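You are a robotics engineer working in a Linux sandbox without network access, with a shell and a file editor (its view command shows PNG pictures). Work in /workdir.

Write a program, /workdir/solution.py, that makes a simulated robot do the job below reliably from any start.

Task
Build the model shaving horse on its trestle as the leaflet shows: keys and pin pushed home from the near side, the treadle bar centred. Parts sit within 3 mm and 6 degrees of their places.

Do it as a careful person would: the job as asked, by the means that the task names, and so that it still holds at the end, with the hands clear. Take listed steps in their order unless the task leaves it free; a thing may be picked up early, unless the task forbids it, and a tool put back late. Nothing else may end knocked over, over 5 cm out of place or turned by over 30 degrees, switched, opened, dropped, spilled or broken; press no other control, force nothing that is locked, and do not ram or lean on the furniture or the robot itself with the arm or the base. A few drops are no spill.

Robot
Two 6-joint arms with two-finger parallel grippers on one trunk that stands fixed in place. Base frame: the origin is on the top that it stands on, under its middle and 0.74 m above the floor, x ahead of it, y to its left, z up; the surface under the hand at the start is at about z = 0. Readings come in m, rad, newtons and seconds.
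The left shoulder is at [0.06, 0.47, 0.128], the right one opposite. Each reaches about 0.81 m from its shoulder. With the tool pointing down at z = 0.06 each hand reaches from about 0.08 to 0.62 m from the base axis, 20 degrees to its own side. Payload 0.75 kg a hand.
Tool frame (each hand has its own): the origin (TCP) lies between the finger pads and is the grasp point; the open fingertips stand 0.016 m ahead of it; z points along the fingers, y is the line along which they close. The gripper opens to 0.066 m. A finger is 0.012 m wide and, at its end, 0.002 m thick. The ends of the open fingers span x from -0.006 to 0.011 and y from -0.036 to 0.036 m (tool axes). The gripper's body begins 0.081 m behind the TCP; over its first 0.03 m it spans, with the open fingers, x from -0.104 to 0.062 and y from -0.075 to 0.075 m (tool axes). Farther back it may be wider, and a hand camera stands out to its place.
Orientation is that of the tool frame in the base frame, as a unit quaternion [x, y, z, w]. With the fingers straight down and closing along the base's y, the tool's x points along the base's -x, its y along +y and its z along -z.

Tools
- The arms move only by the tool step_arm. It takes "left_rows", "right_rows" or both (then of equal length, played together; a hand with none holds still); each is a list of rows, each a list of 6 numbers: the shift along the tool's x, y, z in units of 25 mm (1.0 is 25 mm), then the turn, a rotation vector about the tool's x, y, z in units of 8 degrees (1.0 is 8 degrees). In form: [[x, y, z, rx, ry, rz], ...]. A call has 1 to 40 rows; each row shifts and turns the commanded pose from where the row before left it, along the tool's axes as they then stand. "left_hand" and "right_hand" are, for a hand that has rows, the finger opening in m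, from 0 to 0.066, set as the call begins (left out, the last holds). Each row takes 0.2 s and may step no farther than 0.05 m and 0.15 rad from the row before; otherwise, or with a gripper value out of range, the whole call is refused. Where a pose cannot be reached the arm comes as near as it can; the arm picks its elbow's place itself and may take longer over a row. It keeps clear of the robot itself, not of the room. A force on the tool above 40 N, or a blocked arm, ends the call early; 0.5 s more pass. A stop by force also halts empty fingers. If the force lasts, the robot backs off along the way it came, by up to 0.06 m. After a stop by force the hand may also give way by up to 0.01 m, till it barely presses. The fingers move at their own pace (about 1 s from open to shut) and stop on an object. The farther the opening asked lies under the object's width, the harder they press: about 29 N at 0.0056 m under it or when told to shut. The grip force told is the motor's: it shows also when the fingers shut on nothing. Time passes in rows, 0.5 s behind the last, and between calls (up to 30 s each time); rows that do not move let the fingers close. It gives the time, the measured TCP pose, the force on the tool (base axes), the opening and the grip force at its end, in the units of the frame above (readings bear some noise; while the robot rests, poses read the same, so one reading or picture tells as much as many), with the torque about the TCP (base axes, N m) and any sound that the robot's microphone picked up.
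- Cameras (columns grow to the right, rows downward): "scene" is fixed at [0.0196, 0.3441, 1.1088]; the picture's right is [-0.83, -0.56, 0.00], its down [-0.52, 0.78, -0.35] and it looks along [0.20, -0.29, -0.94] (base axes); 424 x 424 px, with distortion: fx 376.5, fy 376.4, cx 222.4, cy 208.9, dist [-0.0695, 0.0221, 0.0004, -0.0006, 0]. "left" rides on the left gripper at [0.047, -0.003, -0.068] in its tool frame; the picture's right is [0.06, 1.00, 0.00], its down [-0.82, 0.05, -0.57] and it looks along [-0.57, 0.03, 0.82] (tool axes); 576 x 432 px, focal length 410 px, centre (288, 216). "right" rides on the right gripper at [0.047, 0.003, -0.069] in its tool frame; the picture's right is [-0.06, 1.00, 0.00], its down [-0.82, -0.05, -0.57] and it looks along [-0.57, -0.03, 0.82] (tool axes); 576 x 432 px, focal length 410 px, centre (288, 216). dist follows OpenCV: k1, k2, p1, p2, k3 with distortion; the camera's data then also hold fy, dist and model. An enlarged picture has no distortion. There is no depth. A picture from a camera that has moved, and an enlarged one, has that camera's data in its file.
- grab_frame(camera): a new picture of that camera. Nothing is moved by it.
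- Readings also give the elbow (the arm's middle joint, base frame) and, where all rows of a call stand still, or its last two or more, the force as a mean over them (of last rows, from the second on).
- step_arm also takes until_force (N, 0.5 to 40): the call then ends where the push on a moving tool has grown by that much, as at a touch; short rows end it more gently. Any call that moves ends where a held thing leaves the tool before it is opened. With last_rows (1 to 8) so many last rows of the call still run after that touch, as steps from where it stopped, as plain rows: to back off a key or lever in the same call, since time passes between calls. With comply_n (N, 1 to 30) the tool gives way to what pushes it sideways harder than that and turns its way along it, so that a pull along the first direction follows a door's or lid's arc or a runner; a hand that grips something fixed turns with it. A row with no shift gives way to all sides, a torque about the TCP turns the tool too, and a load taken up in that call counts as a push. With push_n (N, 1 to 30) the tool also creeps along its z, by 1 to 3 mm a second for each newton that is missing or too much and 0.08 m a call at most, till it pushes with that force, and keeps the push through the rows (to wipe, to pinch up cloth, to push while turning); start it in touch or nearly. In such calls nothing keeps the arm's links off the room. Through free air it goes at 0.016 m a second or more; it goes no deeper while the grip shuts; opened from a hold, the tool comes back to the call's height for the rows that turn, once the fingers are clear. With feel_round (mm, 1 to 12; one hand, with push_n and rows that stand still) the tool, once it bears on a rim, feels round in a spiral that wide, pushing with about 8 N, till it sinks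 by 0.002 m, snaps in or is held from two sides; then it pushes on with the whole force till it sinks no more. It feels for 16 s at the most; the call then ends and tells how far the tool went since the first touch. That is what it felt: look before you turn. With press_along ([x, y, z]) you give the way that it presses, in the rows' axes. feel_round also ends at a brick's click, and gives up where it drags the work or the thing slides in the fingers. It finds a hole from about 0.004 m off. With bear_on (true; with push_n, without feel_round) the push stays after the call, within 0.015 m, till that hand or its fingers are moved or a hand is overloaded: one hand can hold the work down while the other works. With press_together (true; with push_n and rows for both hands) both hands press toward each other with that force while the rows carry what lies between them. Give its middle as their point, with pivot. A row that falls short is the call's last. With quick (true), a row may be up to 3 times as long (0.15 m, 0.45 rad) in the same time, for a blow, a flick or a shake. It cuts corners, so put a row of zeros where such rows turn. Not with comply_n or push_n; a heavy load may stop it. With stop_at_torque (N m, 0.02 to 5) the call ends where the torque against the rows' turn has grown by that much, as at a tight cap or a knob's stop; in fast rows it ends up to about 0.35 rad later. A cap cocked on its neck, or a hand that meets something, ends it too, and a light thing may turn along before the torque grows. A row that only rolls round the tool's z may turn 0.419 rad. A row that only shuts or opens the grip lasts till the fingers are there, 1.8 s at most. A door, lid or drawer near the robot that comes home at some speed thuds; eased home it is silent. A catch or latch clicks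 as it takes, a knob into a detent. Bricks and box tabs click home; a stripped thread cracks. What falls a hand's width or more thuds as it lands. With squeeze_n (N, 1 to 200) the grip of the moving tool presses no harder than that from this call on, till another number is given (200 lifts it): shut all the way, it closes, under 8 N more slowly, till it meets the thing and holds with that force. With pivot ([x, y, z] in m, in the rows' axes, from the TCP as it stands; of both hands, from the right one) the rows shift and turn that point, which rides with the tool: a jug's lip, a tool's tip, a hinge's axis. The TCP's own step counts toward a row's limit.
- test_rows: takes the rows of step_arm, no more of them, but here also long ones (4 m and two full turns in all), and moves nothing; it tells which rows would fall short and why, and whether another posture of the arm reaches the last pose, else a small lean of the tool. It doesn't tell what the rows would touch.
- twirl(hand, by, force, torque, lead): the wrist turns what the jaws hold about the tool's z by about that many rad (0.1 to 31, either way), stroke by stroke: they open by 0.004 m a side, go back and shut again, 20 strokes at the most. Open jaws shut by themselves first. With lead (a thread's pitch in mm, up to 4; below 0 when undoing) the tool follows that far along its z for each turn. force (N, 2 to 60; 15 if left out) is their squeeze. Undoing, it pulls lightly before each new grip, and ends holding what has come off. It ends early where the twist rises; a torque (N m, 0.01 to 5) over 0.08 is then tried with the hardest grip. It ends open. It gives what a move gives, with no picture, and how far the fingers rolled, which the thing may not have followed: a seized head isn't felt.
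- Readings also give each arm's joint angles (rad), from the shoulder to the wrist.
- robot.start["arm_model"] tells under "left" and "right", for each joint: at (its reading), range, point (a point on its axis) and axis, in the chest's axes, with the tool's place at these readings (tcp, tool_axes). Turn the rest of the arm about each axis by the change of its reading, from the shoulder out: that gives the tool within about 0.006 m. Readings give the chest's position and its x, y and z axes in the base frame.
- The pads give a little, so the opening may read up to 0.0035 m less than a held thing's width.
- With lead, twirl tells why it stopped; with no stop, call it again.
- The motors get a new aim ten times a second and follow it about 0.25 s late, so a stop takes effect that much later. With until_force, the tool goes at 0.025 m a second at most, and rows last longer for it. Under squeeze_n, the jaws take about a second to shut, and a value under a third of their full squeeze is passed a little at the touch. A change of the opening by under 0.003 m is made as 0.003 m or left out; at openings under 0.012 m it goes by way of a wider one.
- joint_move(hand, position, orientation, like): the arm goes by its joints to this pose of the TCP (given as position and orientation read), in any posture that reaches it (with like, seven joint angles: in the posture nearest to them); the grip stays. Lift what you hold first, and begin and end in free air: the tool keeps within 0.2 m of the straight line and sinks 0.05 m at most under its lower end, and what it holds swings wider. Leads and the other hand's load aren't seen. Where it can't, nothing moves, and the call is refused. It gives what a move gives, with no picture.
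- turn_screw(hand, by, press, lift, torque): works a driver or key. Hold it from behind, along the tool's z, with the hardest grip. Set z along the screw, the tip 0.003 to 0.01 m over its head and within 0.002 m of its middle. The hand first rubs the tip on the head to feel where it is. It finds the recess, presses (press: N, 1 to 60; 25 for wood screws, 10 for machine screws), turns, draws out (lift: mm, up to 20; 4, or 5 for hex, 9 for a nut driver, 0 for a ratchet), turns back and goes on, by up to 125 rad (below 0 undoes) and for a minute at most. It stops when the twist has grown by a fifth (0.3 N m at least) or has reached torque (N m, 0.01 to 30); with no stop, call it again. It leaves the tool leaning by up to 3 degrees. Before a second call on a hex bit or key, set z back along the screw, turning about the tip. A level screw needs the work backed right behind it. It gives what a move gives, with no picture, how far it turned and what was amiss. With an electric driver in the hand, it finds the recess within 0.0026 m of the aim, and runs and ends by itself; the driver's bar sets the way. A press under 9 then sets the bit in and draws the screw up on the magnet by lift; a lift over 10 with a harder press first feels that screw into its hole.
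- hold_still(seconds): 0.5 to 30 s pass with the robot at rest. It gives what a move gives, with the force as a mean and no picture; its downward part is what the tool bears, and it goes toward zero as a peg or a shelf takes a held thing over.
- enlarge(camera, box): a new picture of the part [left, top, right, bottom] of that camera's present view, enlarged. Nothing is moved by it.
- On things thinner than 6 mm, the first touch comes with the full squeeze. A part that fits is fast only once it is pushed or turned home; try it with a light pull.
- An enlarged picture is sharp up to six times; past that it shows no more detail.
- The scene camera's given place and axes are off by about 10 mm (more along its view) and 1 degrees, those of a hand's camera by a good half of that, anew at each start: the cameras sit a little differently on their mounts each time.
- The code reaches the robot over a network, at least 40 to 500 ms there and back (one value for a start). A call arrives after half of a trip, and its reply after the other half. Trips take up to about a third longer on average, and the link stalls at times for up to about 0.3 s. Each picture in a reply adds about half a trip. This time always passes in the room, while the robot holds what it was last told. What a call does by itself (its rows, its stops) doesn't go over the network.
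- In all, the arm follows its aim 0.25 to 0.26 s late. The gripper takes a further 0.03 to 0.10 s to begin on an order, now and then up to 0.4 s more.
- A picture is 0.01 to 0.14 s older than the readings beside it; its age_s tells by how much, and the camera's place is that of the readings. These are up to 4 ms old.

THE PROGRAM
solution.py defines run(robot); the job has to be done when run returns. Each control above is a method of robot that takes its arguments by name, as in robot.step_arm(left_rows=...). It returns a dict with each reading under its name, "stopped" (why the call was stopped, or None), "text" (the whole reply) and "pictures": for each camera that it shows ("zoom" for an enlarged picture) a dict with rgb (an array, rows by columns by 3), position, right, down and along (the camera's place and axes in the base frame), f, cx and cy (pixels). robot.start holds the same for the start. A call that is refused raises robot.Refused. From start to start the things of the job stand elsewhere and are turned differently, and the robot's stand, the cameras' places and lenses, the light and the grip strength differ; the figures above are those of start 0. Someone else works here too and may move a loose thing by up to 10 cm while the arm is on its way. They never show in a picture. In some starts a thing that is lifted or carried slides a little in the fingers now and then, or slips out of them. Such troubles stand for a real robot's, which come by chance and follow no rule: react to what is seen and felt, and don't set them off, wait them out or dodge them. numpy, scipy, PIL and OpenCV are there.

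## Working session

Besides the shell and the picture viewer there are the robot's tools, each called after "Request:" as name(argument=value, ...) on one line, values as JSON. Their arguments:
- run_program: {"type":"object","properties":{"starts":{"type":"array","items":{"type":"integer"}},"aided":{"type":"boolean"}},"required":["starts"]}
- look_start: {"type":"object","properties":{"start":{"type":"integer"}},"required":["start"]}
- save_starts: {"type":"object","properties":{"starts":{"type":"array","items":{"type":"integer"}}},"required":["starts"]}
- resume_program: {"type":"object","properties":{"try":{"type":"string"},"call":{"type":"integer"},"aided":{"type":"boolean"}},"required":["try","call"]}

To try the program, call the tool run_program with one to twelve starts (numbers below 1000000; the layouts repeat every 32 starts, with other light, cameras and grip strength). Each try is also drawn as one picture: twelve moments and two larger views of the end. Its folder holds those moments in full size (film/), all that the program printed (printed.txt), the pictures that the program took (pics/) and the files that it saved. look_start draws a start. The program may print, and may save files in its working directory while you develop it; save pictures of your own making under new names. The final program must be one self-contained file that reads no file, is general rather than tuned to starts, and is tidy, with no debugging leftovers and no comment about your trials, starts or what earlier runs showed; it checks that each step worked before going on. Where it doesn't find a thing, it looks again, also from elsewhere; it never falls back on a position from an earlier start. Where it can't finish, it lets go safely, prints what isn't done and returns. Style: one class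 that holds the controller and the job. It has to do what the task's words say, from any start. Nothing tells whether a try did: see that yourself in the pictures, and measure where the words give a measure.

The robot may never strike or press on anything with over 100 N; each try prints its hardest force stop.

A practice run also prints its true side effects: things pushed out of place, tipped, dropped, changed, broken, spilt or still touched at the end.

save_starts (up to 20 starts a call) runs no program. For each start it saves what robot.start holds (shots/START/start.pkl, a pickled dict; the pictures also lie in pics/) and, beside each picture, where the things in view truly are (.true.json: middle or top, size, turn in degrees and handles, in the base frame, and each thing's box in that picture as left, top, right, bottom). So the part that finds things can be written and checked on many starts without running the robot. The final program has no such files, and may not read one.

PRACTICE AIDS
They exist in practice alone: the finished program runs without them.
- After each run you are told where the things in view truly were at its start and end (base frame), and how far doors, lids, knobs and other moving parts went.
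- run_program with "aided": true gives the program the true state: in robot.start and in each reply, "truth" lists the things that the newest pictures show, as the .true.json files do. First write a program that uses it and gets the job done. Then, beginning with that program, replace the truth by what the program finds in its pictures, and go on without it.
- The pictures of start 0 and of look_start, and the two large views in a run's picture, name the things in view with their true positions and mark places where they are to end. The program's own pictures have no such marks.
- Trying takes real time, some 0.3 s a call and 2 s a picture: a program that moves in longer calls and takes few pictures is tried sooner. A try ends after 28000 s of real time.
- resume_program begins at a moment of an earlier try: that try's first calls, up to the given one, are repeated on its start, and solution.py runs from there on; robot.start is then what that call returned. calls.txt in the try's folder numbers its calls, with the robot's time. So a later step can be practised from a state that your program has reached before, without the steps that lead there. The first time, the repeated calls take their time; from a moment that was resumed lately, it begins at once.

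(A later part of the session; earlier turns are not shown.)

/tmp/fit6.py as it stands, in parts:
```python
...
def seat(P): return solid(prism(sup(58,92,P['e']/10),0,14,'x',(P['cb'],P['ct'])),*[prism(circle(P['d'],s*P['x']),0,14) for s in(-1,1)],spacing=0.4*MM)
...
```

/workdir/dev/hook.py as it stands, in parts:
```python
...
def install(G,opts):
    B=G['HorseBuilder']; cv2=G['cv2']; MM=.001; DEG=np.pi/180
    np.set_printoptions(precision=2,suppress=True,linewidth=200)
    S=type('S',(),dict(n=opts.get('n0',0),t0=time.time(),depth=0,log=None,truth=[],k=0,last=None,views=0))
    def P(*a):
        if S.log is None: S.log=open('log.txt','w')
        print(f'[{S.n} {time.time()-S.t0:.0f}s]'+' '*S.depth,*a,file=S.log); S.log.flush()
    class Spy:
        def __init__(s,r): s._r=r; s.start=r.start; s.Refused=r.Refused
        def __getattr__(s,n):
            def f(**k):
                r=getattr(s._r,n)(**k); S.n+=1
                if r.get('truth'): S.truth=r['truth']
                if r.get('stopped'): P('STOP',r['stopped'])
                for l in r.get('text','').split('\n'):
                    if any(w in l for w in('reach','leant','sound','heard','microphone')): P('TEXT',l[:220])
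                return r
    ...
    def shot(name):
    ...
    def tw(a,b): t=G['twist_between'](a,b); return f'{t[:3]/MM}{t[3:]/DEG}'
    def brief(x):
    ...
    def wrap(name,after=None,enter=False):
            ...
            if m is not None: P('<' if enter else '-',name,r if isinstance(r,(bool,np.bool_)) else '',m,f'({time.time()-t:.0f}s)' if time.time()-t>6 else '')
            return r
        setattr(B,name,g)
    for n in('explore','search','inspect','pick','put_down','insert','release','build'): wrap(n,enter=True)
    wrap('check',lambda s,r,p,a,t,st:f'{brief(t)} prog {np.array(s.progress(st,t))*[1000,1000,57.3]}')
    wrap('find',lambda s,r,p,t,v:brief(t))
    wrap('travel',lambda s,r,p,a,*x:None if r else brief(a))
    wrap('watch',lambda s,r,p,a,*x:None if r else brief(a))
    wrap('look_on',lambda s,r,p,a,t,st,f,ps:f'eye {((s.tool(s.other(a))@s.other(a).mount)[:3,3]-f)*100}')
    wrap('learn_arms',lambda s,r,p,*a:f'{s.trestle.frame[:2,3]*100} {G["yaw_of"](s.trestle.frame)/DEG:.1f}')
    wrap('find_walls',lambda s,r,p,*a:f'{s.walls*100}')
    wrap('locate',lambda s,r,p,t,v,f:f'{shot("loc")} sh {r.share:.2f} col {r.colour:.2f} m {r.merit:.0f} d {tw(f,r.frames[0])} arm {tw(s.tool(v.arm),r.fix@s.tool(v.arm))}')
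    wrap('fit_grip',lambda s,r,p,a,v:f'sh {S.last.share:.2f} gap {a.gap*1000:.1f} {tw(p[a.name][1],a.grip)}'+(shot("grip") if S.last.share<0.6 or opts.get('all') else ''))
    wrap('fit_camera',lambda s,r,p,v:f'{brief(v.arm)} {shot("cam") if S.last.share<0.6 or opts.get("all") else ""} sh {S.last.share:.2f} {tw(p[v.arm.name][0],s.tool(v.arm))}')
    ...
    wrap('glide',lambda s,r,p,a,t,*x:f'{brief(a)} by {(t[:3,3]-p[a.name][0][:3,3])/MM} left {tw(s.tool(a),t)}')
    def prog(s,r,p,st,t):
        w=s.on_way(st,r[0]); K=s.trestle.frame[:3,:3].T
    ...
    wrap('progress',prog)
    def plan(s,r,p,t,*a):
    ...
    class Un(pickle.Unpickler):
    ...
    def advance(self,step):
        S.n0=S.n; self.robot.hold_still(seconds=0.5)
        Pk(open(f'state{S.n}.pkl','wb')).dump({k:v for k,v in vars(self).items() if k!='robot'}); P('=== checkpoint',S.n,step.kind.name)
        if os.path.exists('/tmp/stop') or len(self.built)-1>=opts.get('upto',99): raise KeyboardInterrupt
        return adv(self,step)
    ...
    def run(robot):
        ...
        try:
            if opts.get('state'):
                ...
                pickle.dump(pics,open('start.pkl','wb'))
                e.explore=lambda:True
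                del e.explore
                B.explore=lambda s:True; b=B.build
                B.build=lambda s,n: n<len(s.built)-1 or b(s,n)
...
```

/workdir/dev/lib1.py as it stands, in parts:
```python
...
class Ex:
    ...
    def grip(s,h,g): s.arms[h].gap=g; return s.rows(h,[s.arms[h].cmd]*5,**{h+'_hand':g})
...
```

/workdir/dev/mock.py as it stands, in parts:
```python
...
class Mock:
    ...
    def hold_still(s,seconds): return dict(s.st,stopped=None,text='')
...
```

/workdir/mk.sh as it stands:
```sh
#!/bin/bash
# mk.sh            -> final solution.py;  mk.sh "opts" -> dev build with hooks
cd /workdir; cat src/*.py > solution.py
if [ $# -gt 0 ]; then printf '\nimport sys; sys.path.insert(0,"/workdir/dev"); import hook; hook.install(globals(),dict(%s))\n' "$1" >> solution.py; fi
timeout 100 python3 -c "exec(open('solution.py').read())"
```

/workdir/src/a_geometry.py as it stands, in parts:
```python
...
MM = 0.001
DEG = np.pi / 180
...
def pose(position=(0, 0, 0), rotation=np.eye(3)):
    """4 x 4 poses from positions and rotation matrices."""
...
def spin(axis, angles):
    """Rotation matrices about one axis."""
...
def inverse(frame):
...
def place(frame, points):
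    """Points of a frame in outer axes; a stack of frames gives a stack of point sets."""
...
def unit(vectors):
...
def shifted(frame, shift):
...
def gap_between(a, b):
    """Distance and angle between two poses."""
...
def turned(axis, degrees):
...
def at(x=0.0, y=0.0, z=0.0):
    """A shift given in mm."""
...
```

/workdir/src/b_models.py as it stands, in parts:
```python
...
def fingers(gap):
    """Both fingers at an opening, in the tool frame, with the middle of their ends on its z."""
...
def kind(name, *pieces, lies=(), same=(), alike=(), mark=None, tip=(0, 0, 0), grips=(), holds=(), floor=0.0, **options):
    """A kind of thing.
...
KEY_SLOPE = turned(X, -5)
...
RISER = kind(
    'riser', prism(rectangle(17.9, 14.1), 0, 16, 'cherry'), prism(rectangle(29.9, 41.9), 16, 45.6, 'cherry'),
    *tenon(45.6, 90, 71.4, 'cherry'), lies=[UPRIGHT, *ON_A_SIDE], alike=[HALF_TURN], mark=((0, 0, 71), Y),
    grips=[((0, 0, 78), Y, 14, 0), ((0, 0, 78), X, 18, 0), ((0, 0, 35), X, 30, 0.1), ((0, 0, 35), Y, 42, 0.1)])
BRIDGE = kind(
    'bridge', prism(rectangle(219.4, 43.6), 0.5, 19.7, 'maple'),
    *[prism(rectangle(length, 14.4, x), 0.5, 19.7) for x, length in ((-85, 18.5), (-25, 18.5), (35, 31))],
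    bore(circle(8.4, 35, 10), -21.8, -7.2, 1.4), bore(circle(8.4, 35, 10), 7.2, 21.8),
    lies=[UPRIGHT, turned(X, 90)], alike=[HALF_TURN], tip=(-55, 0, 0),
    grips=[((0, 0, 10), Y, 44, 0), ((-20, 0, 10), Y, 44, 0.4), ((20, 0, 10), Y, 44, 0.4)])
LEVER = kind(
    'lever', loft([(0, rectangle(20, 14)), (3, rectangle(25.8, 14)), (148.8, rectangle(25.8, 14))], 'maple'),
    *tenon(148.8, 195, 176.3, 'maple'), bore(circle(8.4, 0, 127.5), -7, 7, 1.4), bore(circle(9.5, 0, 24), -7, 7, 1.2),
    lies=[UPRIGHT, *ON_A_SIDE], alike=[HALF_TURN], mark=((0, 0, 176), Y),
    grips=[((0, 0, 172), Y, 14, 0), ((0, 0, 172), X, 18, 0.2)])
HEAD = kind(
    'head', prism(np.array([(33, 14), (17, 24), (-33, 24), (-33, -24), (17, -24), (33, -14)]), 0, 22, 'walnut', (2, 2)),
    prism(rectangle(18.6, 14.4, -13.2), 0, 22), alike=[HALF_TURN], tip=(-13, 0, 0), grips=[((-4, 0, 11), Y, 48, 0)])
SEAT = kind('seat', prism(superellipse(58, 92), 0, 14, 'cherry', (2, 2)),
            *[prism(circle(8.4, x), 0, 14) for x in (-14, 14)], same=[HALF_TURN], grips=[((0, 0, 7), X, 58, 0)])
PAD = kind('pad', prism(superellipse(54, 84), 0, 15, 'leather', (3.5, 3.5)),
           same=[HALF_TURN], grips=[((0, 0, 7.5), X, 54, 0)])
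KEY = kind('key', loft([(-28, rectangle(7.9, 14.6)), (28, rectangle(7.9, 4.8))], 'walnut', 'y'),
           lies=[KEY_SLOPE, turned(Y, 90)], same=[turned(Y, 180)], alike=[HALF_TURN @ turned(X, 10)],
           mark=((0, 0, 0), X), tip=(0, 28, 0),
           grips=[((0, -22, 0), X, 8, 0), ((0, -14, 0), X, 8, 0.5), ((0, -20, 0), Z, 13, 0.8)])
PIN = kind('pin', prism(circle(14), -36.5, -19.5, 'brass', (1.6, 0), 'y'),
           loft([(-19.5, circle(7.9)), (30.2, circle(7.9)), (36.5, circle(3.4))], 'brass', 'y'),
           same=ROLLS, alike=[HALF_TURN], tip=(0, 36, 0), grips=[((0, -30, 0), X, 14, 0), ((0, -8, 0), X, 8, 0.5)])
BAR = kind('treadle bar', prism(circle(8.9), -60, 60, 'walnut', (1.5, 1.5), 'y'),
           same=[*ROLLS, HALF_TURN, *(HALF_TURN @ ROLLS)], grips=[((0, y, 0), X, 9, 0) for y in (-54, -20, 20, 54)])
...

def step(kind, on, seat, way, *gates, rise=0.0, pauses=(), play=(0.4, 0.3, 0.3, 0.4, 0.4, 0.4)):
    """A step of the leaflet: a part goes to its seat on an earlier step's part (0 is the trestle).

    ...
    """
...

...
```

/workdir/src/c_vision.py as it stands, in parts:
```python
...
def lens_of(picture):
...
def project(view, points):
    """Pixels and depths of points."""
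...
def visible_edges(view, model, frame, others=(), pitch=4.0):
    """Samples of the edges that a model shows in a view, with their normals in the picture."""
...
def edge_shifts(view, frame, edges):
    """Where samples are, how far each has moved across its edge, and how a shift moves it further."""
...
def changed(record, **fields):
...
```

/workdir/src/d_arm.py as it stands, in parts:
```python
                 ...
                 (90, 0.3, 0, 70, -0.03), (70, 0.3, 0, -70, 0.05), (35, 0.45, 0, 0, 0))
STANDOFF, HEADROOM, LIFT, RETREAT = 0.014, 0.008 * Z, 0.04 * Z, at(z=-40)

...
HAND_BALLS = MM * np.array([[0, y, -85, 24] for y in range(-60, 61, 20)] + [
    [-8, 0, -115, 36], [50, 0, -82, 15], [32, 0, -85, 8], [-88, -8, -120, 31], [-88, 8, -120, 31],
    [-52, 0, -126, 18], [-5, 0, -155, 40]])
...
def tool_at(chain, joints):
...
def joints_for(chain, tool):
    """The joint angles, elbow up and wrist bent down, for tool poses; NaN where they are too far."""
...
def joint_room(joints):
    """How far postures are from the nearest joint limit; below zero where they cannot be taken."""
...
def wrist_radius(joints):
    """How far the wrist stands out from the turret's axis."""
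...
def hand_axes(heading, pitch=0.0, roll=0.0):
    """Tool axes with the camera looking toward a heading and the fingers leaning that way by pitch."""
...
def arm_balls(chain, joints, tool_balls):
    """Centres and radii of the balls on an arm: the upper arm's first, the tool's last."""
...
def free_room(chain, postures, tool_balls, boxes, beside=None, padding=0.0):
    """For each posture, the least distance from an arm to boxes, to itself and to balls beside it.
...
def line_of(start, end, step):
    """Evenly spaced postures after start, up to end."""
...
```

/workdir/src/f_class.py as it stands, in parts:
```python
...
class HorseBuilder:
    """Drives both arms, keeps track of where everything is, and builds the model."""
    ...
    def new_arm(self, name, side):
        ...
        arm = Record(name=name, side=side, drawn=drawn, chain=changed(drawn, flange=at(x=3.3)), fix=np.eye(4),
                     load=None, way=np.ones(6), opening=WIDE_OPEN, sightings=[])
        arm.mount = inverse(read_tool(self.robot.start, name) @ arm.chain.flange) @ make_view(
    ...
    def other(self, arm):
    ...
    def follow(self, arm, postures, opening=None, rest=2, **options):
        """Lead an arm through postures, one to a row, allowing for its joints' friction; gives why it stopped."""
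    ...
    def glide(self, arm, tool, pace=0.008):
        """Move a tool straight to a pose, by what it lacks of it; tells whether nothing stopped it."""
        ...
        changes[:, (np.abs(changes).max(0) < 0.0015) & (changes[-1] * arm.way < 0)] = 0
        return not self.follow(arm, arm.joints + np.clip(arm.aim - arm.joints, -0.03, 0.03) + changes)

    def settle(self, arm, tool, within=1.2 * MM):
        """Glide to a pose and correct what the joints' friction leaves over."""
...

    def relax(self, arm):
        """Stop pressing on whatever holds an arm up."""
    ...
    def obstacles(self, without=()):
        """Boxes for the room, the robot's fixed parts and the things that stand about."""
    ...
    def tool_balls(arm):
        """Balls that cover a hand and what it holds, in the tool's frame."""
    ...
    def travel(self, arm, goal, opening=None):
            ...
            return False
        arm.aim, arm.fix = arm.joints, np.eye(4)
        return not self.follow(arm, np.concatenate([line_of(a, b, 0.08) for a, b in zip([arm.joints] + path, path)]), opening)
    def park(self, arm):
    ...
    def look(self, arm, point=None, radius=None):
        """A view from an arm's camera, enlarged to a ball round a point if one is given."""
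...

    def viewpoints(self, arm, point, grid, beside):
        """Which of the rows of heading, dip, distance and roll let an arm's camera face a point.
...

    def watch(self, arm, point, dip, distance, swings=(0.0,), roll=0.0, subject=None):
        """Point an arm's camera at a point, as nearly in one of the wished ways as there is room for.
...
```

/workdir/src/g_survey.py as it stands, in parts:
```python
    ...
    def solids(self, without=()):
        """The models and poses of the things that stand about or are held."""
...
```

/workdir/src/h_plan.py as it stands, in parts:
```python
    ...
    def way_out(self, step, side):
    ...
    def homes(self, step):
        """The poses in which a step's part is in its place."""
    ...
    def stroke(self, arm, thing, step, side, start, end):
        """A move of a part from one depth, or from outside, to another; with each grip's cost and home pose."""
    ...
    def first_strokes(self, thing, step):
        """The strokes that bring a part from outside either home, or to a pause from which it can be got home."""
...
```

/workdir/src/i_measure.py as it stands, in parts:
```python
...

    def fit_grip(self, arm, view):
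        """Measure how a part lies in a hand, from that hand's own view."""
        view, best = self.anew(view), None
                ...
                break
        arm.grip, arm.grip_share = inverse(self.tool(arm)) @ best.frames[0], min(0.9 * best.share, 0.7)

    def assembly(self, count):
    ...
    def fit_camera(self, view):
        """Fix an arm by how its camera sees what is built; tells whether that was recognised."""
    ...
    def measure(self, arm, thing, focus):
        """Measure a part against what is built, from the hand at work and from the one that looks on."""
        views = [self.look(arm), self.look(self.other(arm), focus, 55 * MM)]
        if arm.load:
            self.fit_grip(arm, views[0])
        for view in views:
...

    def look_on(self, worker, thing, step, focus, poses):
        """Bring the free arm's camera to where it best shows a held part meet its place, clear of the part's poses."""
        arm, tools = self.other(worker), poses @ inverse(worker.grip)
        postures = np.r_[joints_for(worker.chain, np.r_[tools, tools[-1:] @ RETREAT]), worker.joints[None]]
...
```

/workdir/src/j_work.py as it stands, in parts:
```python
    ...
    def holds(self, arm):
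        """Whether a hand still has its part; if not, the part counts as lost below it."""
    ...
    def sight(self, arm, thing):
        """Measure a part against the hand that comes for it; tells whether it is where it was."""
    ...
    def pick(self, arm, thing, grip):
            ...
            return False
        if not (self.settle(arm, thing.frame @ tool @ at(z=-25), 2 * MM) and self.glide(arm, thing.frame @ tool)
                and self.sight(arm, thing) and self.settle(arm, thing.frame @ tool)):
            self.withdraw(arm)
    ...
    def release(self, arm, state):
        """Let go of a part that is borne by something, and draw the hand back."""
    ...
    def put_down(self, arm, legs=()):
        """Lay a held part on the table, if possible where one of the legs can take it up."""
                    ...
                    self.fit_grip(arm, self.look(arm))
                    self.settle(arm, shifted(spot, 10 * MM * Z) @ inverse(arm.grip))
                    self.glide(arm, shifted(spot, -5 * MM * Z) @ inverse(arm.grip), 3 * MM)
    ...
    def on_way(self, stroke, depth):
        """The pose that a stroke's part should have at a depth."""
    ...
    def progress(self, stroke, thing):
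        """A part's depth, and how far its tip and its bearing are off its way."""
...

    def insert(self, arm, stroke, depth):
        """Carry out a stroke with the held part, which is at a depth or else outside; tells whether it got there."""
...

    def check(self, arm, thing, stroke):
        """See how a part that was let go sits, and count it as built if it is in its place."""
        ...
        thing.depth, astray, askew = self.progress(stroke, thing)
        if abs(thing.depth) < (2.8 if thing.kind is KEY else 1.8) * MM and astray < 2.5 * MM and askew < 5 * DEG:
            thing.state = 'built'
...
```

View /tmp/m.png

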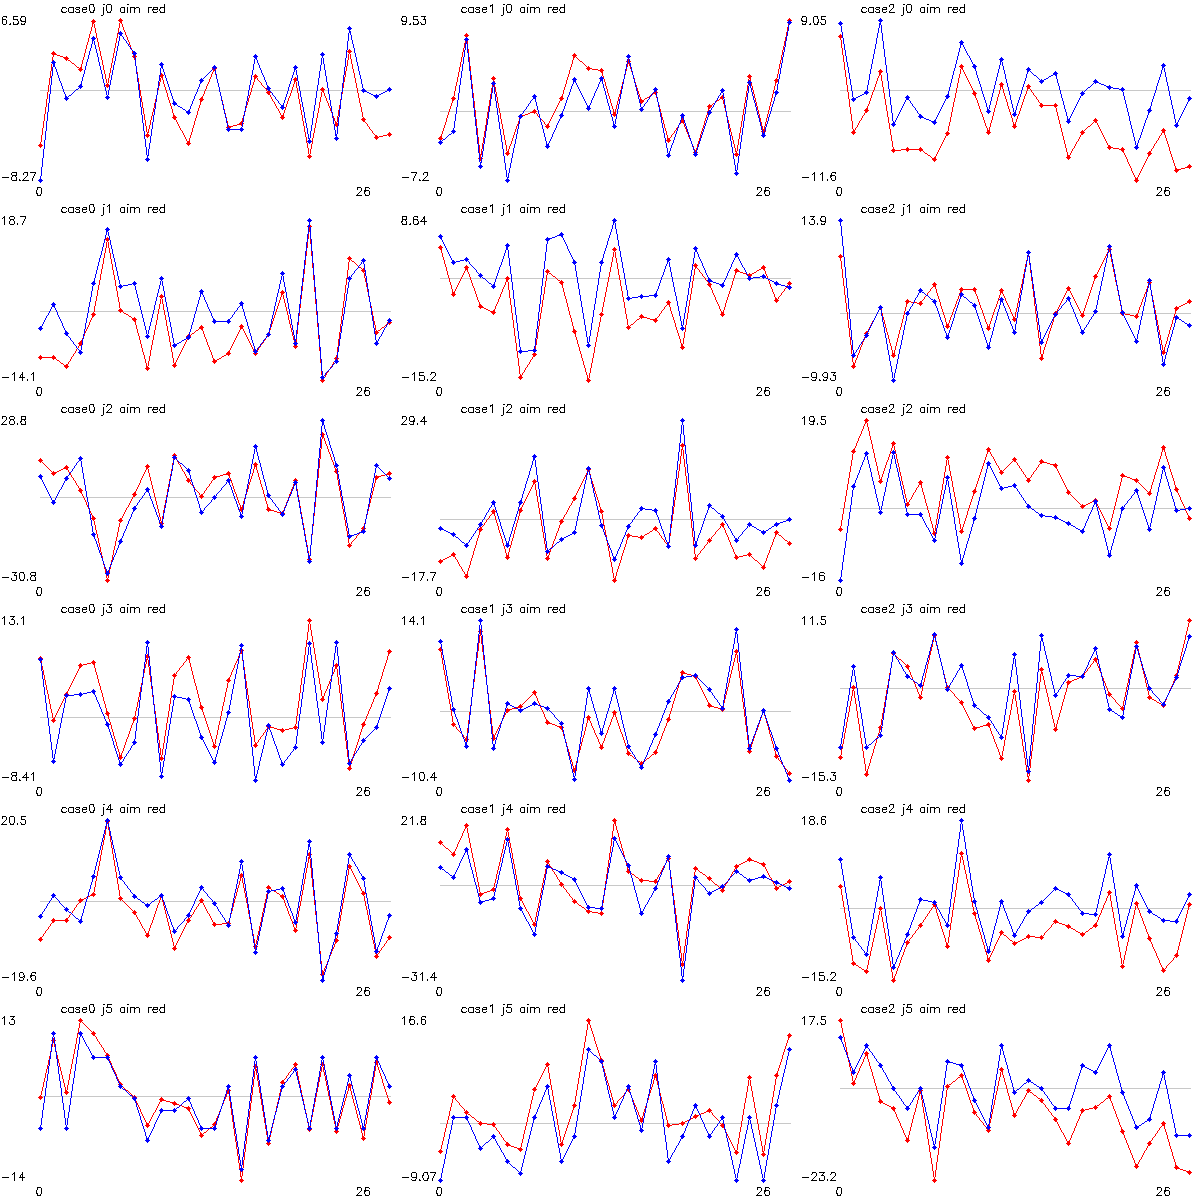

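```bash
cd /workdir && python3 - <<'E'
import re
def sub(path,old,new):
    s=open(path).read(); assert s.count(old)==1,(path,old[:50],s.count(old)); open(path,'w').write(s.replace(old,new))
def between(path,a,b,new):
    s=open(path).read(); i=s.index(a); j=s.index(b,i) if b else len(s); open(path,'w').write(s[:i]+new+s[j:])
open('dev/ed.py','w').write('''def sub(path,old,new):
    path='/workdir/'+path; s=open(path).read(); assert s.count(old)==1,(path,old[:50],s.count(old)); open(path,'w').write(s.replace(old,new))
def between(path,a,b,new):
    path='/workdir/'+path; s=open(path).read(); i=s.index(a); j=s.index(b,i) if b else len(s); open(path,'w').write(s[:i]+new+s[j:])
''')
between('src/f_class.py','    def settle(','    def relax(','''    def approach(self, arm, tool, way, learn=True):
        """Back off a little and come to a pose along a way, so that the joints' friction acts the same each time."""
        goal = self.posture(arm, tool)
        run = goal - self.posture(arm, shifted(tool, -5 * MM * way))
        if not np.abs(np.r_[run, goal - arm.joints]).max() < 0.5:
            return False
        run = np.sign(np.where(np.abs(run) > 0.001, run, arm.way)) * np.maximum(np.abs(run), 0.006)
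        lead = line_of(arm.joints, goal - run, 0.03)
        stopped = self.follow(arm, arm.bias + np.r_[lead, goal - run * np.linspace(1, 0, 5)[:, None]])
        if learn and not stopped:
            arm.bias = np.clip(arm.bias + 0.55 * (goal - arm.joints), -0.025, 0.025)
        return not stopped

    def settle(self, arm, tool, way, within=1.5 * MM):
        """Come to a pose along a way, and again if the joints' friction leaves too much over."""
        going = self.glide(arm, tool)
        for _ in range(4):
            if going and gap_between(self.tool(arm), tool)[0] > within:
                going = self.approach(arm, tool, way)
        return going

''')
sub('src/f_class.py',"way=np.ones(6), opening","way=np.ones(6), bias=np.zeros(6), opening")
sub('src/f_class.py',"arm.aim, arm.fix = arm.joints, np.eye(4)","arm.aim, arm.fix, arm.bias = arm.joints, np.eye(4), np.zeros(6)")
sub('src/f_class.py',"np.clip(arm.aim - arm.joints, -0.03, 0.03) + changes","np.clip(arm.aim - arm.joints, arm.bias - 0.004, arm.bias + 0.004) + changes")
sub('src/i_measure.py',"""        arm.grip, arm.grip_share = inverse(self.tool(arm)) @ best.frames[0], min(0.9 * best.share, 0.7)
""","""        arm.grip_share, (shift, angle) = min(0.9 * best.share, 0.7), gap_between(held.frame, best.frames[0])
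        if shift + 0.02 * angle > least:
            arm.grip = inverse(self.tool(arm)) @ best.frames[0]
""")
sub('src/i_measure.py','''def fit_grip(self, arm, view):
        """Measure how a part lies in a hand, from that hand's own view."""''','''def fit_grip(self, arm, view, least=0.0):
        """Measure how a part lies in a hand, from that hand's own view; a slip counts from a least size on."""''')
sub('src/i_measure.py',"self.fit_grip(arm, views[0])","self.fit_grip(arm, views[0], 1.8 * MM)")
between('src/i_measure.py','    def look_on(',None,'''    def insight(self, view, thing, frame, target, focus):
        """How much a view tells of a part at a pose with regard to its target, as the information on a twist at the focus."""
        scene, doubt = [(thing.kind.model, frame), (target.kind.model, target.frame)], np.eye(6) * (0.1 * MM) ** 2
        for k in (0, 1):
            edges = visible_edges(view, *scene[k], [scene[1 - k], *self.solids([thing, target])], 12)
            points, _, pull = edge_shifts(view, scene[k][1], edges)
            rows = np.c_[pull, np.cross(points - focus, pull) / 0.05] * edges.weight[:, None] / 3
            doubt = doubt + np.linalg.inv(rows.T @ rows + np.eye(6) / (5 * MM) ** 2)
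        return np.linalg.inv(doubt)

    def look_on(self, worker, thing, step, focus, poses):
        """Bring the free arm's camera to where it best shows a held part meet its place, clear of the part's poses."""
        arm, tools, target = self.other(worker), poses @ inverse(worker.grip), self.built[step.on]
        postures = np.r_[joints_for(worker.chain, np.r_[tools, tools[-1:] @ RETREAT]), worker.joints[None]]
        centres, radii = self.balls(worker, postures[np.isfinite(postures).all(1)])
        grid = np.array(list(itertools.product(np.arange(0, 360, 15) * DEG, np.array([3, 12, 24, 38, 55]) * DEG,
                                               (0.17, 0.23, 0.31, 0.42), np.arange(-150, 181, 30) * DEG)))
        numbers, cameras, stands = self.viewpoints(arm, focus, grid, (centres.reshape(-1, 3), np.tile(radii, len(centres))))
        costs = 2 * grid[numbers, 2] + 0.02 / joint_room(stands) + thing.failures * self.random.uniform(0, 0.3, len(numbers))
        order = np.argsort(costs)
        order = order[np.sort(np.unique(numbers[order] // 48, return_index=True)[1])]
        lens = lens_of(self.robot.start['pictures'][worker.name])
        for frame, tool, posture in zip(poses[1:], tools[1:], postures[1:]):
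            own = Record(frame=tool @ worker.mount, blockers=[(fingers(worker.gap), tool)], balls=None, **lens)
            known = self.insight(own, thing, frame, target, focus) + np.eye(6) / (3 * MM) ** 2
            for k in order:
                view = changed(own, frame=cameras[k], focal=grid[numbers[k], 2] * lens['centre'][1] / WINDOW,
                               blockers=own.blockers + [(fingers(arm.gap), cameras[k] @ inverse(arm.mount))],
                               balls=arm_balls(worker.chain, posture, HAND_BALLS))
                costs[k] += np.log(np.trace(np.linalg.inv(known + self.insight(view, thing, frame, target, focus)))) / 2
        return any(self.travel(arm, stands[k]) for k in order[np.argsort(costs[order])][:4])
''')
sub('src/i_measure.py',"focus, 55 * MM)]","focus, WINDOW)]")
sub('src/d_arm.py',"STANDOFF, HEADROOM,","WINDOW = 0.055\nSTANDOFF, HEADROOM,")
sub('src/j_work.py',"""        if not (self.settle(arm, thing.frame @ tool @ at(z=-25), 2 * MM) and self.glide(arm, thing.frame @ tool)
                and self.sight(arm, thing) and self.settle(arm, thing.frame @ tool)):""","""        way = (thing.frame @ tool)[:3, 2]
        if not (self.settle(arm, thing.frame @ tool @ at(z=-25), way, 2.5 * MM) and self.glide(arm, thing.frame @ tool @ at(z=-4))
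                and self.sight(arm, thing) and self.settle(arm, thing.frame @ tool, way)):""")
sub('src/j_work.py',"self.settle(arm, shifted(spot, 10 * MM * Z) @ inverse(arm.grip))","self.settle(arm, shifted(spot, 10 * MM * Z) @ inverse(arm.grip), -Z, 2.5 * MM)")
between('src/j_work.py','    def insert(','    def check(','''    def line_up(self, arm, stroke, depth):
        """Bring the free arm to watch a stroke, and the held part before its hole; gives the point watched, or None."""
        thing, step = arm.load, stroke.step
        focus = place(self.homes(step)[0], thing.kind.tip) + self.way_out(step, stroke.side) * step.watched
        if depth is None:
            first = [shifted(self.on_way(stroke, step.gates[0] + STANDOFF), HEADROOM), self.on_way(stroke, step.gates[0] + HOVER)]
            self.park(arm)
        else:
            first = [self.on_way(stroke, depth)] * 2
        ready = (self.look_on(arm, thing, step, focus, np.array([*first, self.on_way(stroke, stroke.end)]))
                 and self.fit_camera(self.look(self.other(arm), focus, WINDOW))
                 and (depth is not None or self.travel(arm, joints_for(arm.chain, first[0] @ inverse(arm.grip)))))
        return focus if ready else None

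    def insert(self, arm, stroke, focus):
        """Work the held part along its way to a stroke's end, measuring it after each move; tells whether it got there."""
        thing, step = arm.load, stroke.step
        way, seated = -self.way_out(step, stroke.side), stroke.end == 0 and thing.kind is not BAR
        tolerance, stalls, goal = 0.7 * MM, 0, np.inf
        for _ in range(45):
            if stalls > 5 or not (self.holds(arm) and self.measure(arm, thing, focus)):
                return False
            depth, astray, askew = self.progress(stroke, thing)
            if (goal < 0 and depth < step.home) if seated else abs(depth - stroke.end) < (2.5 if stroke.end else 0.8) * MM:
                return True
            stalled, goal = depth > max(goal, stroke.end) + (3 if goal > 0 else 0) * MM, np.inf
            stalls += stalled
            gate = step.gates[depth > step.gates - 4 * MM].max(initial=-np.inf)
            if depth > gate + 25 * MM > 0:
                going = self.glide(arm, self.on_way(stroke, max(gate + 12 * MM, depth - 30 * MM)) @ inverse(arm.grip))
            elif gate > 0 and (stalled or depth > gate + 2 * HOVER or astray + 0.02 * askew > tolerance):
                tolerance += 0.07 * MM
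                going = not stalled or self.glide(arm, shifted(self.tool(arm), -way * (gate + HOVER - depth)))
                going = going and self.approach(arm, self.on_way(stroke, gate + HOVER) @ inverse(arm.grip), way)
            elif gate > 0:
                tolerance, goal = 0.7 * MM, gate - 7 * MM
                going = self.glide(arm, shifted(self.tool(arm), way * (depth - goal)), 3 * MM)
            elif stalled or depth < stroke.end:
                going = self.approach(arm, self.on_way(stroke, max(depth + 1 * MM, stroke.end)) @ inverse(arm.grip), way, False)
            else:
                goal = max(depth - 14 * MM, -(5 + 1.5 * stalls) * MM if seated else stroke.end)
                going = self.glide(arm, self.on_way(stroke, goal) @ inverse(arm.grip), 3 * MM)
            stalls += 2 * (not going)
        return False

    def carry_out(self, arm, stroke, depth):
        """Insert the held part, let it go and check it; if it will not go in, lay it down again."""
        thing, step = arm.load, stroke.step
        for _ in range(2):
            focus = self.line_up(arm, stroke, depth)
            arrived = focus is not None and self.insert(arm, stroke, focus)
            if not self.holds(arm):
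                return
            thing.frame, thing.failures = self.tool(arm) @ arm.grip, thing.failures + (not arrived)
            depth, astray, _ = self.progress(stroke, thing)
            if arrived or (astray < 20 * MM and depth < step.borne):
                self.release(arm, 'started')
                return self.check(arm, thing, stroke)
            if astray < 20 * MM and depth < step.gates[0] + STANDOFF:
                self.glide(arm, shifted(self.tool(arm), self.way_out(step, stroke.side) * (step.gates[0] + STANDOFF - depth)))
            depth = None
        self.put_down(arm)

''')
sub('src/j_work.py',"abs(thing.depth) < (2.8 if thing.kind is KEY else 1.8) * MM and","abs(thing.depth) < stroke.step.home + 0.5 * MM and")
sub('src/d_arm.py',"WINDOW = 0.055\n","WINDOW, HOVER = 0.055, 0.0025\n")
between('src/b_models.py','def step(',None,'''def step(kind, on, seat, way, gates, borne, watched, rise=0.0, pauses=(), home=1.2, play=(0.4, 0.3, 0.3, 0.4, 0.4, 0.4)):
    """A step of the leaflet: a part goes to its seat on an earlier step's part (0 is the trestle), along a way.

    Depths are distances from the seat. The part meets a new hole at each of the gates, stays up by itself from the
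    depth borne on, is looked at where its tip is at the depth watched, may be taken anew at the pauses, and is in its
    place from the depth home on. It enters higher by the rise, and sits with a play in mm and degrees.
    """
    return Record(kind=kind, on=on, seat=seat, way=way, gates=np.multiply(gates, MM), borne=borne * MM,
                  watched=watched * MM, rise=rise * MM, ends=np.multiply([0, *pauses], MM), home=home * MM,
                  play=np.multiply(play, np.repeat([MM, DEG], 3)))


def key_step(on, height):
    return step(KEY, on, at(0, 3, height) @ KEY_SLOPE, Y, [38], 16, 38, rise=2.5, home=2.5, play=(0.4, 2, 0.5, 1, 2, 1.5))


LEAFLET_STEPS = (
    *[step(RISER, 0, at(x, 0, 90.8), -Z, [15.2], 8, 25) for x in (-155, -95)],
    step(BRIDGE, 0, at(-70, 0, 136.1), -Z, [44.2], 34, 25, play=(0.5, 0.3, 0.6, 0.4, 1, 0.3)),
    key_step(1, 70.3), key_step(2, 70.3),
    step(LEVER, 0, at(-34.6, 0, 17), -Z, [139, 89], 120, 114, play=(1.5, 0.3, 1.5, 0.3, 1, 0.6)),
    step(PIN, 3, at(35, -2.3, 10), Y, [56], 30, 56, pauses=(12, 26), play=(0.3, 1, 0.3, 0.5, 0, 0.5)),
    step(BAR, 6, at(0, 0, 24), Y, [67], 46, 7, pauses=(10, 20, 31, 42), play=(0.3, 1.5, 0.5, 1.5, 0, 1.5)),
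    step(HEAD, 6, at(13.2, 0, 148.8), -Z, [46.2], 36, 30, play=(0.4, 0.3, 0.4, 0.7, 1, 1)), key_step(6, 175.3),
    step(SEAT, 0, at(130, 0, 106), -Z, [22], 14, 15), step(PAD, 0, at(130, 0, 120), -Z, [8], 4, 8))
''')
sub('src/b_models.py',"grips=[((0, 0, 10), Y, 44, 0), ((-20, 0, 10), Y, 44, 0.4), ((20, 0, 10), Y, 44, 0.4)])","grips=[((-45, 0, 10), Y, 44, 0), ((-20, 0, 10), Y, 44, 0.8), ((0, 0, 10), Y, 44, 1.5)])")
sub('dev/hook.py',"    def prog(","    wrap('approach',lambda s,r,p,a,t,*x:f'{brief(a)} left {tw(s.tool(a),t)}')\n    def prog(")
sub('dev/hook.py',"lambda s,r,p,a,v:f'sh {S.last.share:.2f} gap {a.gap*1000:.1f} {tw(p[a.name][1],a.grip)}'+(shot(\"grip\") if S.last.share<0.6 or opts.get('all') else ''))","lambda s,r,p,a,v,*x:None if a.grip is p[a.name][1] and S.last.share>.6 else f'sh {S.last.share:.2f} gap {a.gap*1000:.1f} {tw(p[a.name][1],a.grip)}'+shot(\"grip\"))")
sub('dev/hook.py',"precision=2,","precision=1,")
sub('dev/hook.py',"        S.n0=S.n; self.robot.hold_still(seconds=0.5)\n","""        S.n0=S.n; self.robot.hold_still(seconds=0.5)
        if S.truth: pickle.dump(S.truth,open(f'truth{S.n}.pkl','wb'))
""")
sub('dev/hook.py',"                e.explore=lambda:True\n                del e.explore\n","                for a in e.arms: a.bias=getattr(a,'bias',np.zeros(6))\n")
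E
cat > /tmp/b.py <<'E'
import sys; sys.path.insert(0,'dev')
from core import *
import hook,types
G=globals(); hook.install(G,{})
e=HorseBuilder.__new__(HorseBuilder); vars(e).update(Un(open('runs/022_start3/state174.pkl','rb')).load())
e.robot=types.SimpleNamespace(start=pickle.load(open('runs/022_start3/start.pkl','rb')))
th=e.things[2]; st=LEAFLET_STEPS[2]
import os; os.chdir('/tmp')
p=e.plan(th,e.first_strokes(th,st)); a=p.arm; a.grip=inverse(p.grip.tools[0]); a.load=th; th.state='held'; a.gap=.044
print(p.cost,p.grip.tools[0])
def travel(arm,goal,*x):
    print(arm.name,goal, (tool_at(arm.chain,goal)@arm.mount)[:3,3]); arm.joints=goal; return len(x)>5
e.park=lambda arm:setattr(arm,'joints',joints_for(arm.chain, pose((0.33, -arm.side * 0.38, 0.33), hand_axes(arm.side * 20 * DEG, 25 * DEG))))
e.travel=travel
t=time.time(); e.line_up(a,p.stroke,None); print(time.time()-t, place(e.homes(st)[0],th.kind.tip))
E
OMP_NUM_THREADS=1 timeout 200 python3 /tmp/b.py
```

```text
0.8419039680049154 [[-1.  0.  0. -0.]
 [ 0.  1.  0.  0.]
 [-0.  0. -1.  0.]
 [ 0.  0.  0.  1.]]
right [0.5 0.4 1.6 1.6 1.1 2.1] [ 0.5 -0.1  0.3]
right [0.7 0.  1.9 1.7 0.8 1.1] [ 0.3 -0.1  0.4]
right [0.6 0.3 1.5 1.5 1.2 1.3] [ 0.4 -0.1  0.4]
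right [0.6 0.2 1.9 2.  1.1 1.3] [ 0.4 -0.1  0.3]
0.961712121963501 [0.3 0.1 0.1]
```

```bash
cd /workdir && python3 - <<'E'
import sys; sys.path.insert(0,'dev')
from ed import *
between('src/f_class.py','    def viewpoints(','    def watch(','''    def viewpoints(self, arm, point, grid, beside, glances=np.eye(4)):
        """Which of the rows of heading, dip, distance and roll let an arm's camera face a point, but for some glances.

        Gives their numbers, the camera's poses and the postures.
        """
        axes = spin(Z, grid[:, 0]) @ spin(Y, grid[:, 1]) @ spin(X, grid[:, 3])
        cameras = pose(point - axes[:, :, 0] * grid[:, 2:3], axes @ np.c_[Y, Z, X] @ spin(X, -5 * DEG))[:, None] @ glances
        postures = joints_for(arm.chain, cameras @ inverse(arm.mount))
        keep = (joint_room(postures) > 0.03) & (wrist_radius(postures) > 0.11)
        keep[keep] = free_room(arm.chain, postures[keep], self.tool_balls(arm), self.obstacles(), beside) > 0.025
        return np.nonzero(keep)[0], cameras[keep], postures[keep]

''')
sub('src/i_measure.py',"""        numbers, cameras, stands = self.viewpoints(arm, focus, grid, (centres.reshape(-1, 3), np.tile(radii, len(centres))))
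        costs = 2 * grid[numbers, 2] + 0.02 / joint_room(stands) + thing.failures * self.random.uniform(0, 0.3, len(numbers))
""","""        numbers, cameras, stands = self.viewpoints(arm, focus, grid, (centres.reshape(-1, 3), np.tile(radii, len(centres))), GLANCES)
        costs = (2 * grid[numbers, 2] + 0.02 / joint_room(stands) - 2 * np.sum(cameras[:, :3, 2] * unit(focus - cameras[:, :3, 3]), 1)
                 + thing.failures * self.random.uniform(0, 0.3, len(numbers)))
""")
sub('src/d_arm.py',"WINDOW, HOVER =","GLANCES = np.array([*turned(X, [0, 16]), *turned(Y, [-21, 21])])\nWINDOW, HOVER =")
E
cat >> /tmp/b.py <<'E'
E
sed -i 's/^import os; os.chdir/np.set_printoptions(precision=2); import os; os.chdir/' /tmp/b.py
OMP_NUM_THREADS=1 timeout 200 python3 /tmp/b.py
```

```text
0.8419039680049154 [[-1.    0.    0.   -0.04]
 [ 0.    1.    0.    0.  ]
 [-0.    0.   -1.    0.02]
 [ 0.    0.    0.    1.  ]]
right [0.54 0.36 1.57 1.65 1.07 2.06] [ 0.47 -0.1   0.29]
right [0.72 0.02 1.89 1.72 0.84 1.14] [ 0.33 -0.09  0.35]
right [0.59 0.29 1.52 1.54 1.21 1.28] [ 0.39 -0.09  0.35]
right [0.58 0.23 1.92 1.98 1.12 1.28] [ 0.4  -0.12  0.29]
2.670753002166748 [0.33 0.15 0.14]
```

```bash
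cd /workdir && cat >> /tmp/b.py <<'E'
rec=[]; ins=HorseBuilder.insight
def insight(s,view,thing,frame,target,focus):
    r=ins(s,view,thing,frame,target,focus); rec.append((view,frame,r,focus)); return r
HorseBuilder.insight=insight
e.travel=lambda *a:False
for x in e.arms: e.park(x)
e.line_up(a,p.stroke,None)
n=len(rec)//2
K=block_diag(e.trestle.frame[:3,:3].T,e.trestle.frame[:3,:3].T)
for j in (0,n): print('own',np.sqrt(np.diag(K@np.linalg.inv(rec[j][2])@K.T))/MM)
out=[]
for k in range(1,n):
    d=rec[k][0].frame[:3,3]-rec[k][3]
    s=[np.sqrt(np.diag(K@np.linalg.inv(rec[j][2]+rec[j+k][2])@K.T))/MM for j in (0,n)]
    out.append((round(np.degrees(np.arctan2(d[1],d[0]))),round(np.degrees(np.arcsin(unit(d)[2]))),round(np.linalg.norm(d),2),np.log(np.linalg.norm(s[0])*np.linalg.norm(s[1])),s))
for o in sorted(out,key=lambda o:o[3]): print(o[:3],'%.2f'%o[3],*o[4])
E
OMP_NUM_THREADS=1 timeout 200 python3 /tmp/b.py | tail -n +10 | head -40
```

```text
own [4.81 4.63 4.88 4.07 1.81 2.93]
own [5.02 4.82 4.99 3.03 4.79 1.45]
(-60, 24, np.float64(0.31)) 1.86 [1.08 1.04 0.8  0.68 0.35 0.32] [2.3  1.32 1.79 0.87 0.61 0.34]
(-90, 38, np.float64(0.31)) 1.86 [1.93 0.49 1.22 0.42 0.56 0.25] [1.88 0.46 1.5  0.57 0.7  0.21]
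(-75, 38, np.float64(0.31)) 1.92 [1.87 0.52 1.24 0.44 0.55 0.26] [1.9  0.54 1.56 0.61 1.05 0.34]
(-75, 24, np.float64(0.31)) 2.35 [2.39 0.67 0.96 0.52 0.62 0.21] [3.1  0.66 1.85 0.59 0.61 0.21]
(-45, 24, np.float64(0.31)) 2.37 [1.99 1.2  0.92 0.59 0.56 0.6 ] [2.59 2.04 1.81 1.03 0.63 0.38]
(-135, 3, np.float64(0.31)) 2.39 [2.07 1.73 0.67 0.83 0.54 1.1 ] [2.41 2.11 0.69 1.06 0.37 0.29]
(-90, 24, np.float64(0.31)) 2.42 [2.48 0.66 0.98 0.51 0.64 0.21] [3.08 0.68 2.15 0.58 0.55 0.17]
(-75, 55, np.float64(0.42)) 2.43 [1.83 0.65 1.76 0.49 0.69 0.31] [1.44 1.17 3.07 0.75 1.8  0.54]
(-105, 55, np.float64(0.42)) 2.49 [1.28 1.26 2.05 0.89 0.66 0.32] [1.78 1.35 3.16 0.99 0.71 0.25]
(-120, 12, np.float64(0.23)) 2.68 [2.75 1.95 1.   0.87 0.86 1.12] [2.88 1.66 1.33 0.94 0.5  0.27]
(-135, 38, np.float64(0.31)) 2.68 [2.13 1.77 1.64 1.31 0.97 1.11] [2.13 1.81 2.19 1.28 0.82 0.31]
(-90, 55, np.float64(0.42)) 2.77 [2.43 0.62 1.61 0.5  0.82 0.33] [3.4  1.13 3.06 0.83 1.62 0.5 ]
(-135, 12, np.float64(0.31)) 2.88 [2.75 1.94 0.96 1.42 0.77 1.29] [2.69 2.58 1.47 1.53 0.75 0.34]
(-45, 3, np.float64(0.31)) 2.97 [2.88 1.93 1.   1.45 0.72 0.97] [3.31 2.59 1.28 1.66 0.78 0.38]
(-105, 12, np.float64(0.31)) 2.98 [2.95 1.56 1.03 0.96 0.95 0.91] [3.34 2.58 2.   1.63 1.17 0.42]
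(-105, 24, np.float64(0.31)) 2.99 [3.12 1.53 1.18 1.03 1.04 0.69] [3.21 2.15 2.52 1.33 1.22 0.42]
(-45, 12, np.float64(0.23)) 3.06 [2.73 2.25 1.86 0.95 1.   1.18] [3.57 2.18 1.98 1.03 0.93 0.44]
(-135, 55, np.float64(0.31)) 3.07 [1.94 1.51 2.83 0.91 1.11 0.51] [3.55 1.78 3.23 1.05 0.9  0.29]
(-60, 3, np.float64(0.31)) 3.10 [2.44 2.65 1.88 0.98 0.87 1.51] [3.62 2.35 1.88 1.06 0.82 0.41]
(-120, 38, np.float64(0.31)) 3.17 [3.03 1.5  2.3  1.03 1.15 0.72] [3.56 2.06 2.99 1.22 1.22 0.4 ]
(-120, 24, np.float64(0.31)) 3.23 [2.87 1.95 2.35 1.05 1.15 0.99] [3.57 2.55 2.55 1.57 1.36 0.45]
(-45, 38, np.float64(0.31)) 3.23 [3.21 1.84 1.88 1.35 1.2  1.02] [3.26 1.78 2.78 1.64 2.23 0.74]
(-150, 55, np.float64(0.31)) 3.30 [1.63 1.98 3.   1.79 1.18 1.11] [1.9  2.39 3.44 2.36 2.58 0.8 ]
(-120, 55, np.float64(0.42)) 3.42 [3.37 1.78 3.31 1.14 1.31 0.86] [3.56 1.84 3.37 1.23 1.6  0.49]
(-135, 24, np.float64(0.23)) 3.55 [3.28 2.36 2.49 1.56 1.24 1.78] [3.56 2.88 2.56 2.41 2.66 0.83]
(-120, 3, np.float64(0.31)) 3.72 [3.26 3.19 2.01 2.91 1.3  2.15] [3.63 3.33 2.66 2.42 2.29 0.73]
(-90, 12, np.float64(0.31)) 3.87 [3.39 2.87 3.23 2.31 1.32 1.61] [3.85 3.39 3.54 2.43 3.39 1.04]
(-105, 3, np.float64(0.31)) 3.97 [3.46 3.32 3.45 3.01 1.33 2.16] [3.65 3.39 3.53 2.42 3.39 1.04]
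(-105, 38, np.float64(0.31)) 3.98 [3.41 3.32 3.45 3.01 1.33 2.16] [3.71 3.39 3.65 2.43 3.4  1.05]
(-60, 38, np.float64(0.31)) 3.98 [3.41 3.32 3.45 3.01 1.33 2.16] [3.69 3.4  3.67 2.43 3.4  1.05]
(-90, 3, np.float64(0.31)) 3.98 [3.43 3.32 3.45 3.01 1.33 2.16] [3.84 3.39 3.53 2.42 3.39 1.04]
(-60, 12, np.float64(0.31)) 3.98 [3.46 3.32 3.45 3.01 1.33 2.16] [3.8  3.42 3.55 2.42 3.39 1.05]
(-75, 3, np.float64(0.31)) 3.98 [3.43 3.32 3.45 3.01 1.33 2.16] [3.9  3.39 3.53 2.42 3.39 1.04]
(-75, 12, np.float64(0.31)) 3.99 [3.42 3.32 3.45 3.01 1.33 2.16] [3.98 3.41 3.55 2.45 3.4  1.05]
(-60, 55, np.float64(0.42)) 4.04 [3.48 3.34 2.24 3.06 1.34 2.2 ] [4.09 3.91 4.07 2.65 3.91 1.2 ]
```

```bash
cd /workdir && python3 - <<'E'
import sys; sys.path.insert(0,'dev')
from ed import *
between('src/i_measure.py','    def insight(','    def look_on(','''    def insight(self, view, thing, frame, focus):
        """How much a view tells of a part at a pose with regard to what is built, as information on a twist at the focus."""
        scene = [(thing.kind.model, frame), *[(each.kind.model, each.frame) for each in self.built]]
        others, sums = self.solids([thing, *self.built]), np.zeros((2, 6, 6)) + np.eye(6) / (5 * MM) ** 2
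        for k, (model, frame) in enumerate(scene):
            edges = visible_edges(view, model, frame, [*scene[:k], *scene[k + 1:], *others], 12)
            points, _, pull = edge_shifts(view, frame, edges)
            rows = np.c_[pull, np.cross(points - focus, pull) / 0.05] * edges.weight[:, None] / 1.5
            sums[min(k, 1)] += rows.T @ rows
        return np.linalg.inv(np.linalg.inv(sums).sum(0) + np.eye(6) * (0.1 * MM) ** 2)

''')
between('src/i_measure.py',"            known = self.insight(",None,'''            known = self.insight(own, thing, frame, focus) + np.eye(6) / (3 * MM) ** 2
            for k in order:
                view = changed(own, frame=cameras[k], focal=grid[numbers[k], 2] * lens['centre'][1] / WINDOW,
                               blockers=own.blockers + [(fingers(arm.gap), cameras[k] @ inverse(arm.mount))],
                               balls=arm_balls(worker.chain, posture, HAND_BALLS))
                view.centre = 2 * view.centre - project(view, focus)[0]
                costs[k] += np.log(np.trace(np.linalg.inv(known + self.insight(view, thing, frame, focus)))) / 2
        return any(self.travel(arm, stands[k]) for k in order[np.argsort(costs[order])][:4])
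''')
sub('src/i_measure.py',"arm, tools, target = self.other(worker), poses @ inverse(worker.grip), self.built[step.on]","arm, tools = self.other(worker), poses @ inverse(worker.grip)")
sub('src/i_measure.py',"def look_on(self, worker, thing, step, focus, poses):","def look_on(self, worker, thing, focus, poses):")
sub('src/j_work.py',"self.look_on(arm, thing, step, focus,","self.look_on(arm, thing, focus,")
sub('dev/hook.py',"lambda s,r,p,a,t,st,f,ps:","lambda s,r,p,a,t,f,ps:")
E
sed -i 's/def insight(s,view,thing,frame,target,focus)/def insight(s,view,thing,frame,focus)/; s/ins(s,view,thing,frame,target,focus)/ins(s,view,thing,frame,focus)/; s/round(np.linalg.norm(d),2)/round(float(np.linalg.norm(d)),2)/' /tmp/b.py
OMP_NUM_THREADS=1 timeout 200 python3 /tmp/b.py | tail -n +5 | head -24
```

```text
right [ 0.78 -0.03  2.15  1.44  0.7  -1.32] [ 0.25 -0.15  0.18]
right [ 0.96  0.19  2.06  2.15  0.74 -0.81] [ 0.21 -0.04  0.21]
right [0.51 0.48 1.74 1.88 1.12 2.34] [ 0.48 -0.12  0.18]
right [ 0.65  0.12  2.09  1.67  1.16 -0.59] [ 0.25 -0.14  0.23]
3.013683795928955 [0.33 0.15 0.14]
own [0.36 3.79 1.87 2.41 0.32 1.22]
own [0.27 0.38 0.23 1.49 0.29 0.13]
(-105, 3, 0.31) -1.94 [0.17 0.19 0.14 0.18 0.11 0.13] [0.21 0.11 0.12 0.19 0.15 0.1 ]
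(-60, 3, 0.31) -1.91 [0.17 0.2  0.13 0.18 0.11 0.14] [0.22 0.11 0.12 0.21 0.12 0.1 ]
(-105, 12, 0.31) -1.88 [0.17 0.2  0.17 0.19 0.11 0.13] [0.2  0.11 0.12 0.23 0.13 0.1 ]
(-120, 12, 0.23) -1.79 [0.17 0.24 0.15 0.18 0.11 0.16] [0.18 0.12 0.11 0.25 0.14 0.11]
(-45, 3, 0.31) -1.75 [0.18 0.26 0.13 0.18 0.11 0.2 ] [0.21 0.12 0.11 0.23 0.12 0.11]
(-75, 3, 0.31) -1.75 [0.18 0.2  0.16 0.18 0.12 0.13] [0.24 0.12 0.14 0.24 0.17 0.1 ]
(-60, 12, 0.31) -1.75 [0.17 0.22 0.17 0.21 0.12 0.14] [0.2  0.11 0.12 0.25 0.14 0.1 ]
(-90, 3, 0.31) -1.75 [0.18 0.22 0.15 0.18 0.12 0.13] [0.24 0.12 0.13 0.23 0.17 0.1 ]
(-90, 12, 0.31) -1.74 [0.17 0.23 0.18 0.21 0.13 0.13] [0.22 0.11 0.13 0.24 0.15 0.09]
(-105, 24, 0.31) -1.74 [0.16 0.2  0.2  0.21 0.12 0.13] [0.19 0.11 0.13 0.27 0.15 0.1 ]
(-120, 24, 0.31) -1.73 [0.16 0.23 0.18 0.2  0.12 0.15] [0.17 0.12 0.12 0.27 0.14 0.11]
(-75, 12, 0.31) -1.59 [0.17 0.23 0.17 0.21 0.13 0.14] [0.23 0.13 0.13 0.32 0.15 0.1 ]
(-90, 24, 0.31) -1.58 [0.17 0.22 0.29 0.23 0.13 0.13] [0.2  0.11 0.13 0.27 0.15 0.09]
(-60, 24, 0.31) -1.57 [0.16 0.22 0.21 0.22 0.12 0.14] [0.19 0.13 0.13 0.33 0.16 0.1 ]
(-45, 12, 0.23) -1.56 [0.17 0.31 0.16 0.18 0.12 0.27] [0.2  0.12 0.12 0.25 0.14 0.11]
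(-75, 24, 0.31) -1.54 [0.16 0.23 0.24 0.23 0.13 0.14] [0.2  0.13 0.13 0.32 0.15 0.1 ]
(-120, 38, 0.31) -1.52 [0.16 0.23 0.26 0.23 0.14 0.14] [0.17 0.12 0.14 0.31 0.17 0.11]
```

```bash
cd /workdir && python3 -c "
import json,glob
f=glob.glob('shots/3/pics/*scene*.true.json')[0]; d=json.load(open(f)); print(json.dumps(d)[:900])"
python3 - <<'E'
import sys; sys.path.insert(0,'/workdir/dev')
from ed import *
sub('dev/hook.py',"                if r.get('truth'): S.truth=r['truth']\n","                if r.get('truth'): S.truth=r['truth']\n")
E
./mk.sh "state='/workdir/runs/022_start3/state174.pkl',n0=174,upto=7"
```

```text
{"time_s": 0.0, "things": [{"name": "model trestle", "centre": [0.342, 0.025, 0.064], "size": [0.41, 0.13, 0.128], "yaw": -84.0, "tilt": 0, "foot_top_z": [0.0, 0.128], "box": [154, 170, 287, 211]}, {"name": "cherry riser", "centre": [0.474, 0.131, 0.045], "size": [0.03, 0.042, 0.09], "yaw": 76.0, "tilt": 0, "foot_top_z": [0.0, 0.09], "box": [191, 136, 199, 155]}, {"name": "cherry riser", "centre": [0.615, 0.489, 0.045], "size": [0.03, 0.042, 0.09], "yaw": -120.0, "tilt": 0, "foot_top_z": [0.0, 0.09], "box": [84, 87, 102, 109]}, {"name": "slotted bridge", "centre": [0.362, 0.381, 0.01], "size": [0.22, 0.044, 0.02], "yaw": -96.0, "tilt": 0, "foot_top_z": [0.0, 0.02], "box": [82, 163, 146, 187]}, {"name": "walnut horse head", "centre": [0.466, -0.236, 0.011], "size": [0.066, 0.048, 0.022], "yaw": 19.0, "tilt": 0, "foot_top_z": [0.0, 0.022], "box": [299, 165, 313, 175]}, {"name": "brass pivo
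```

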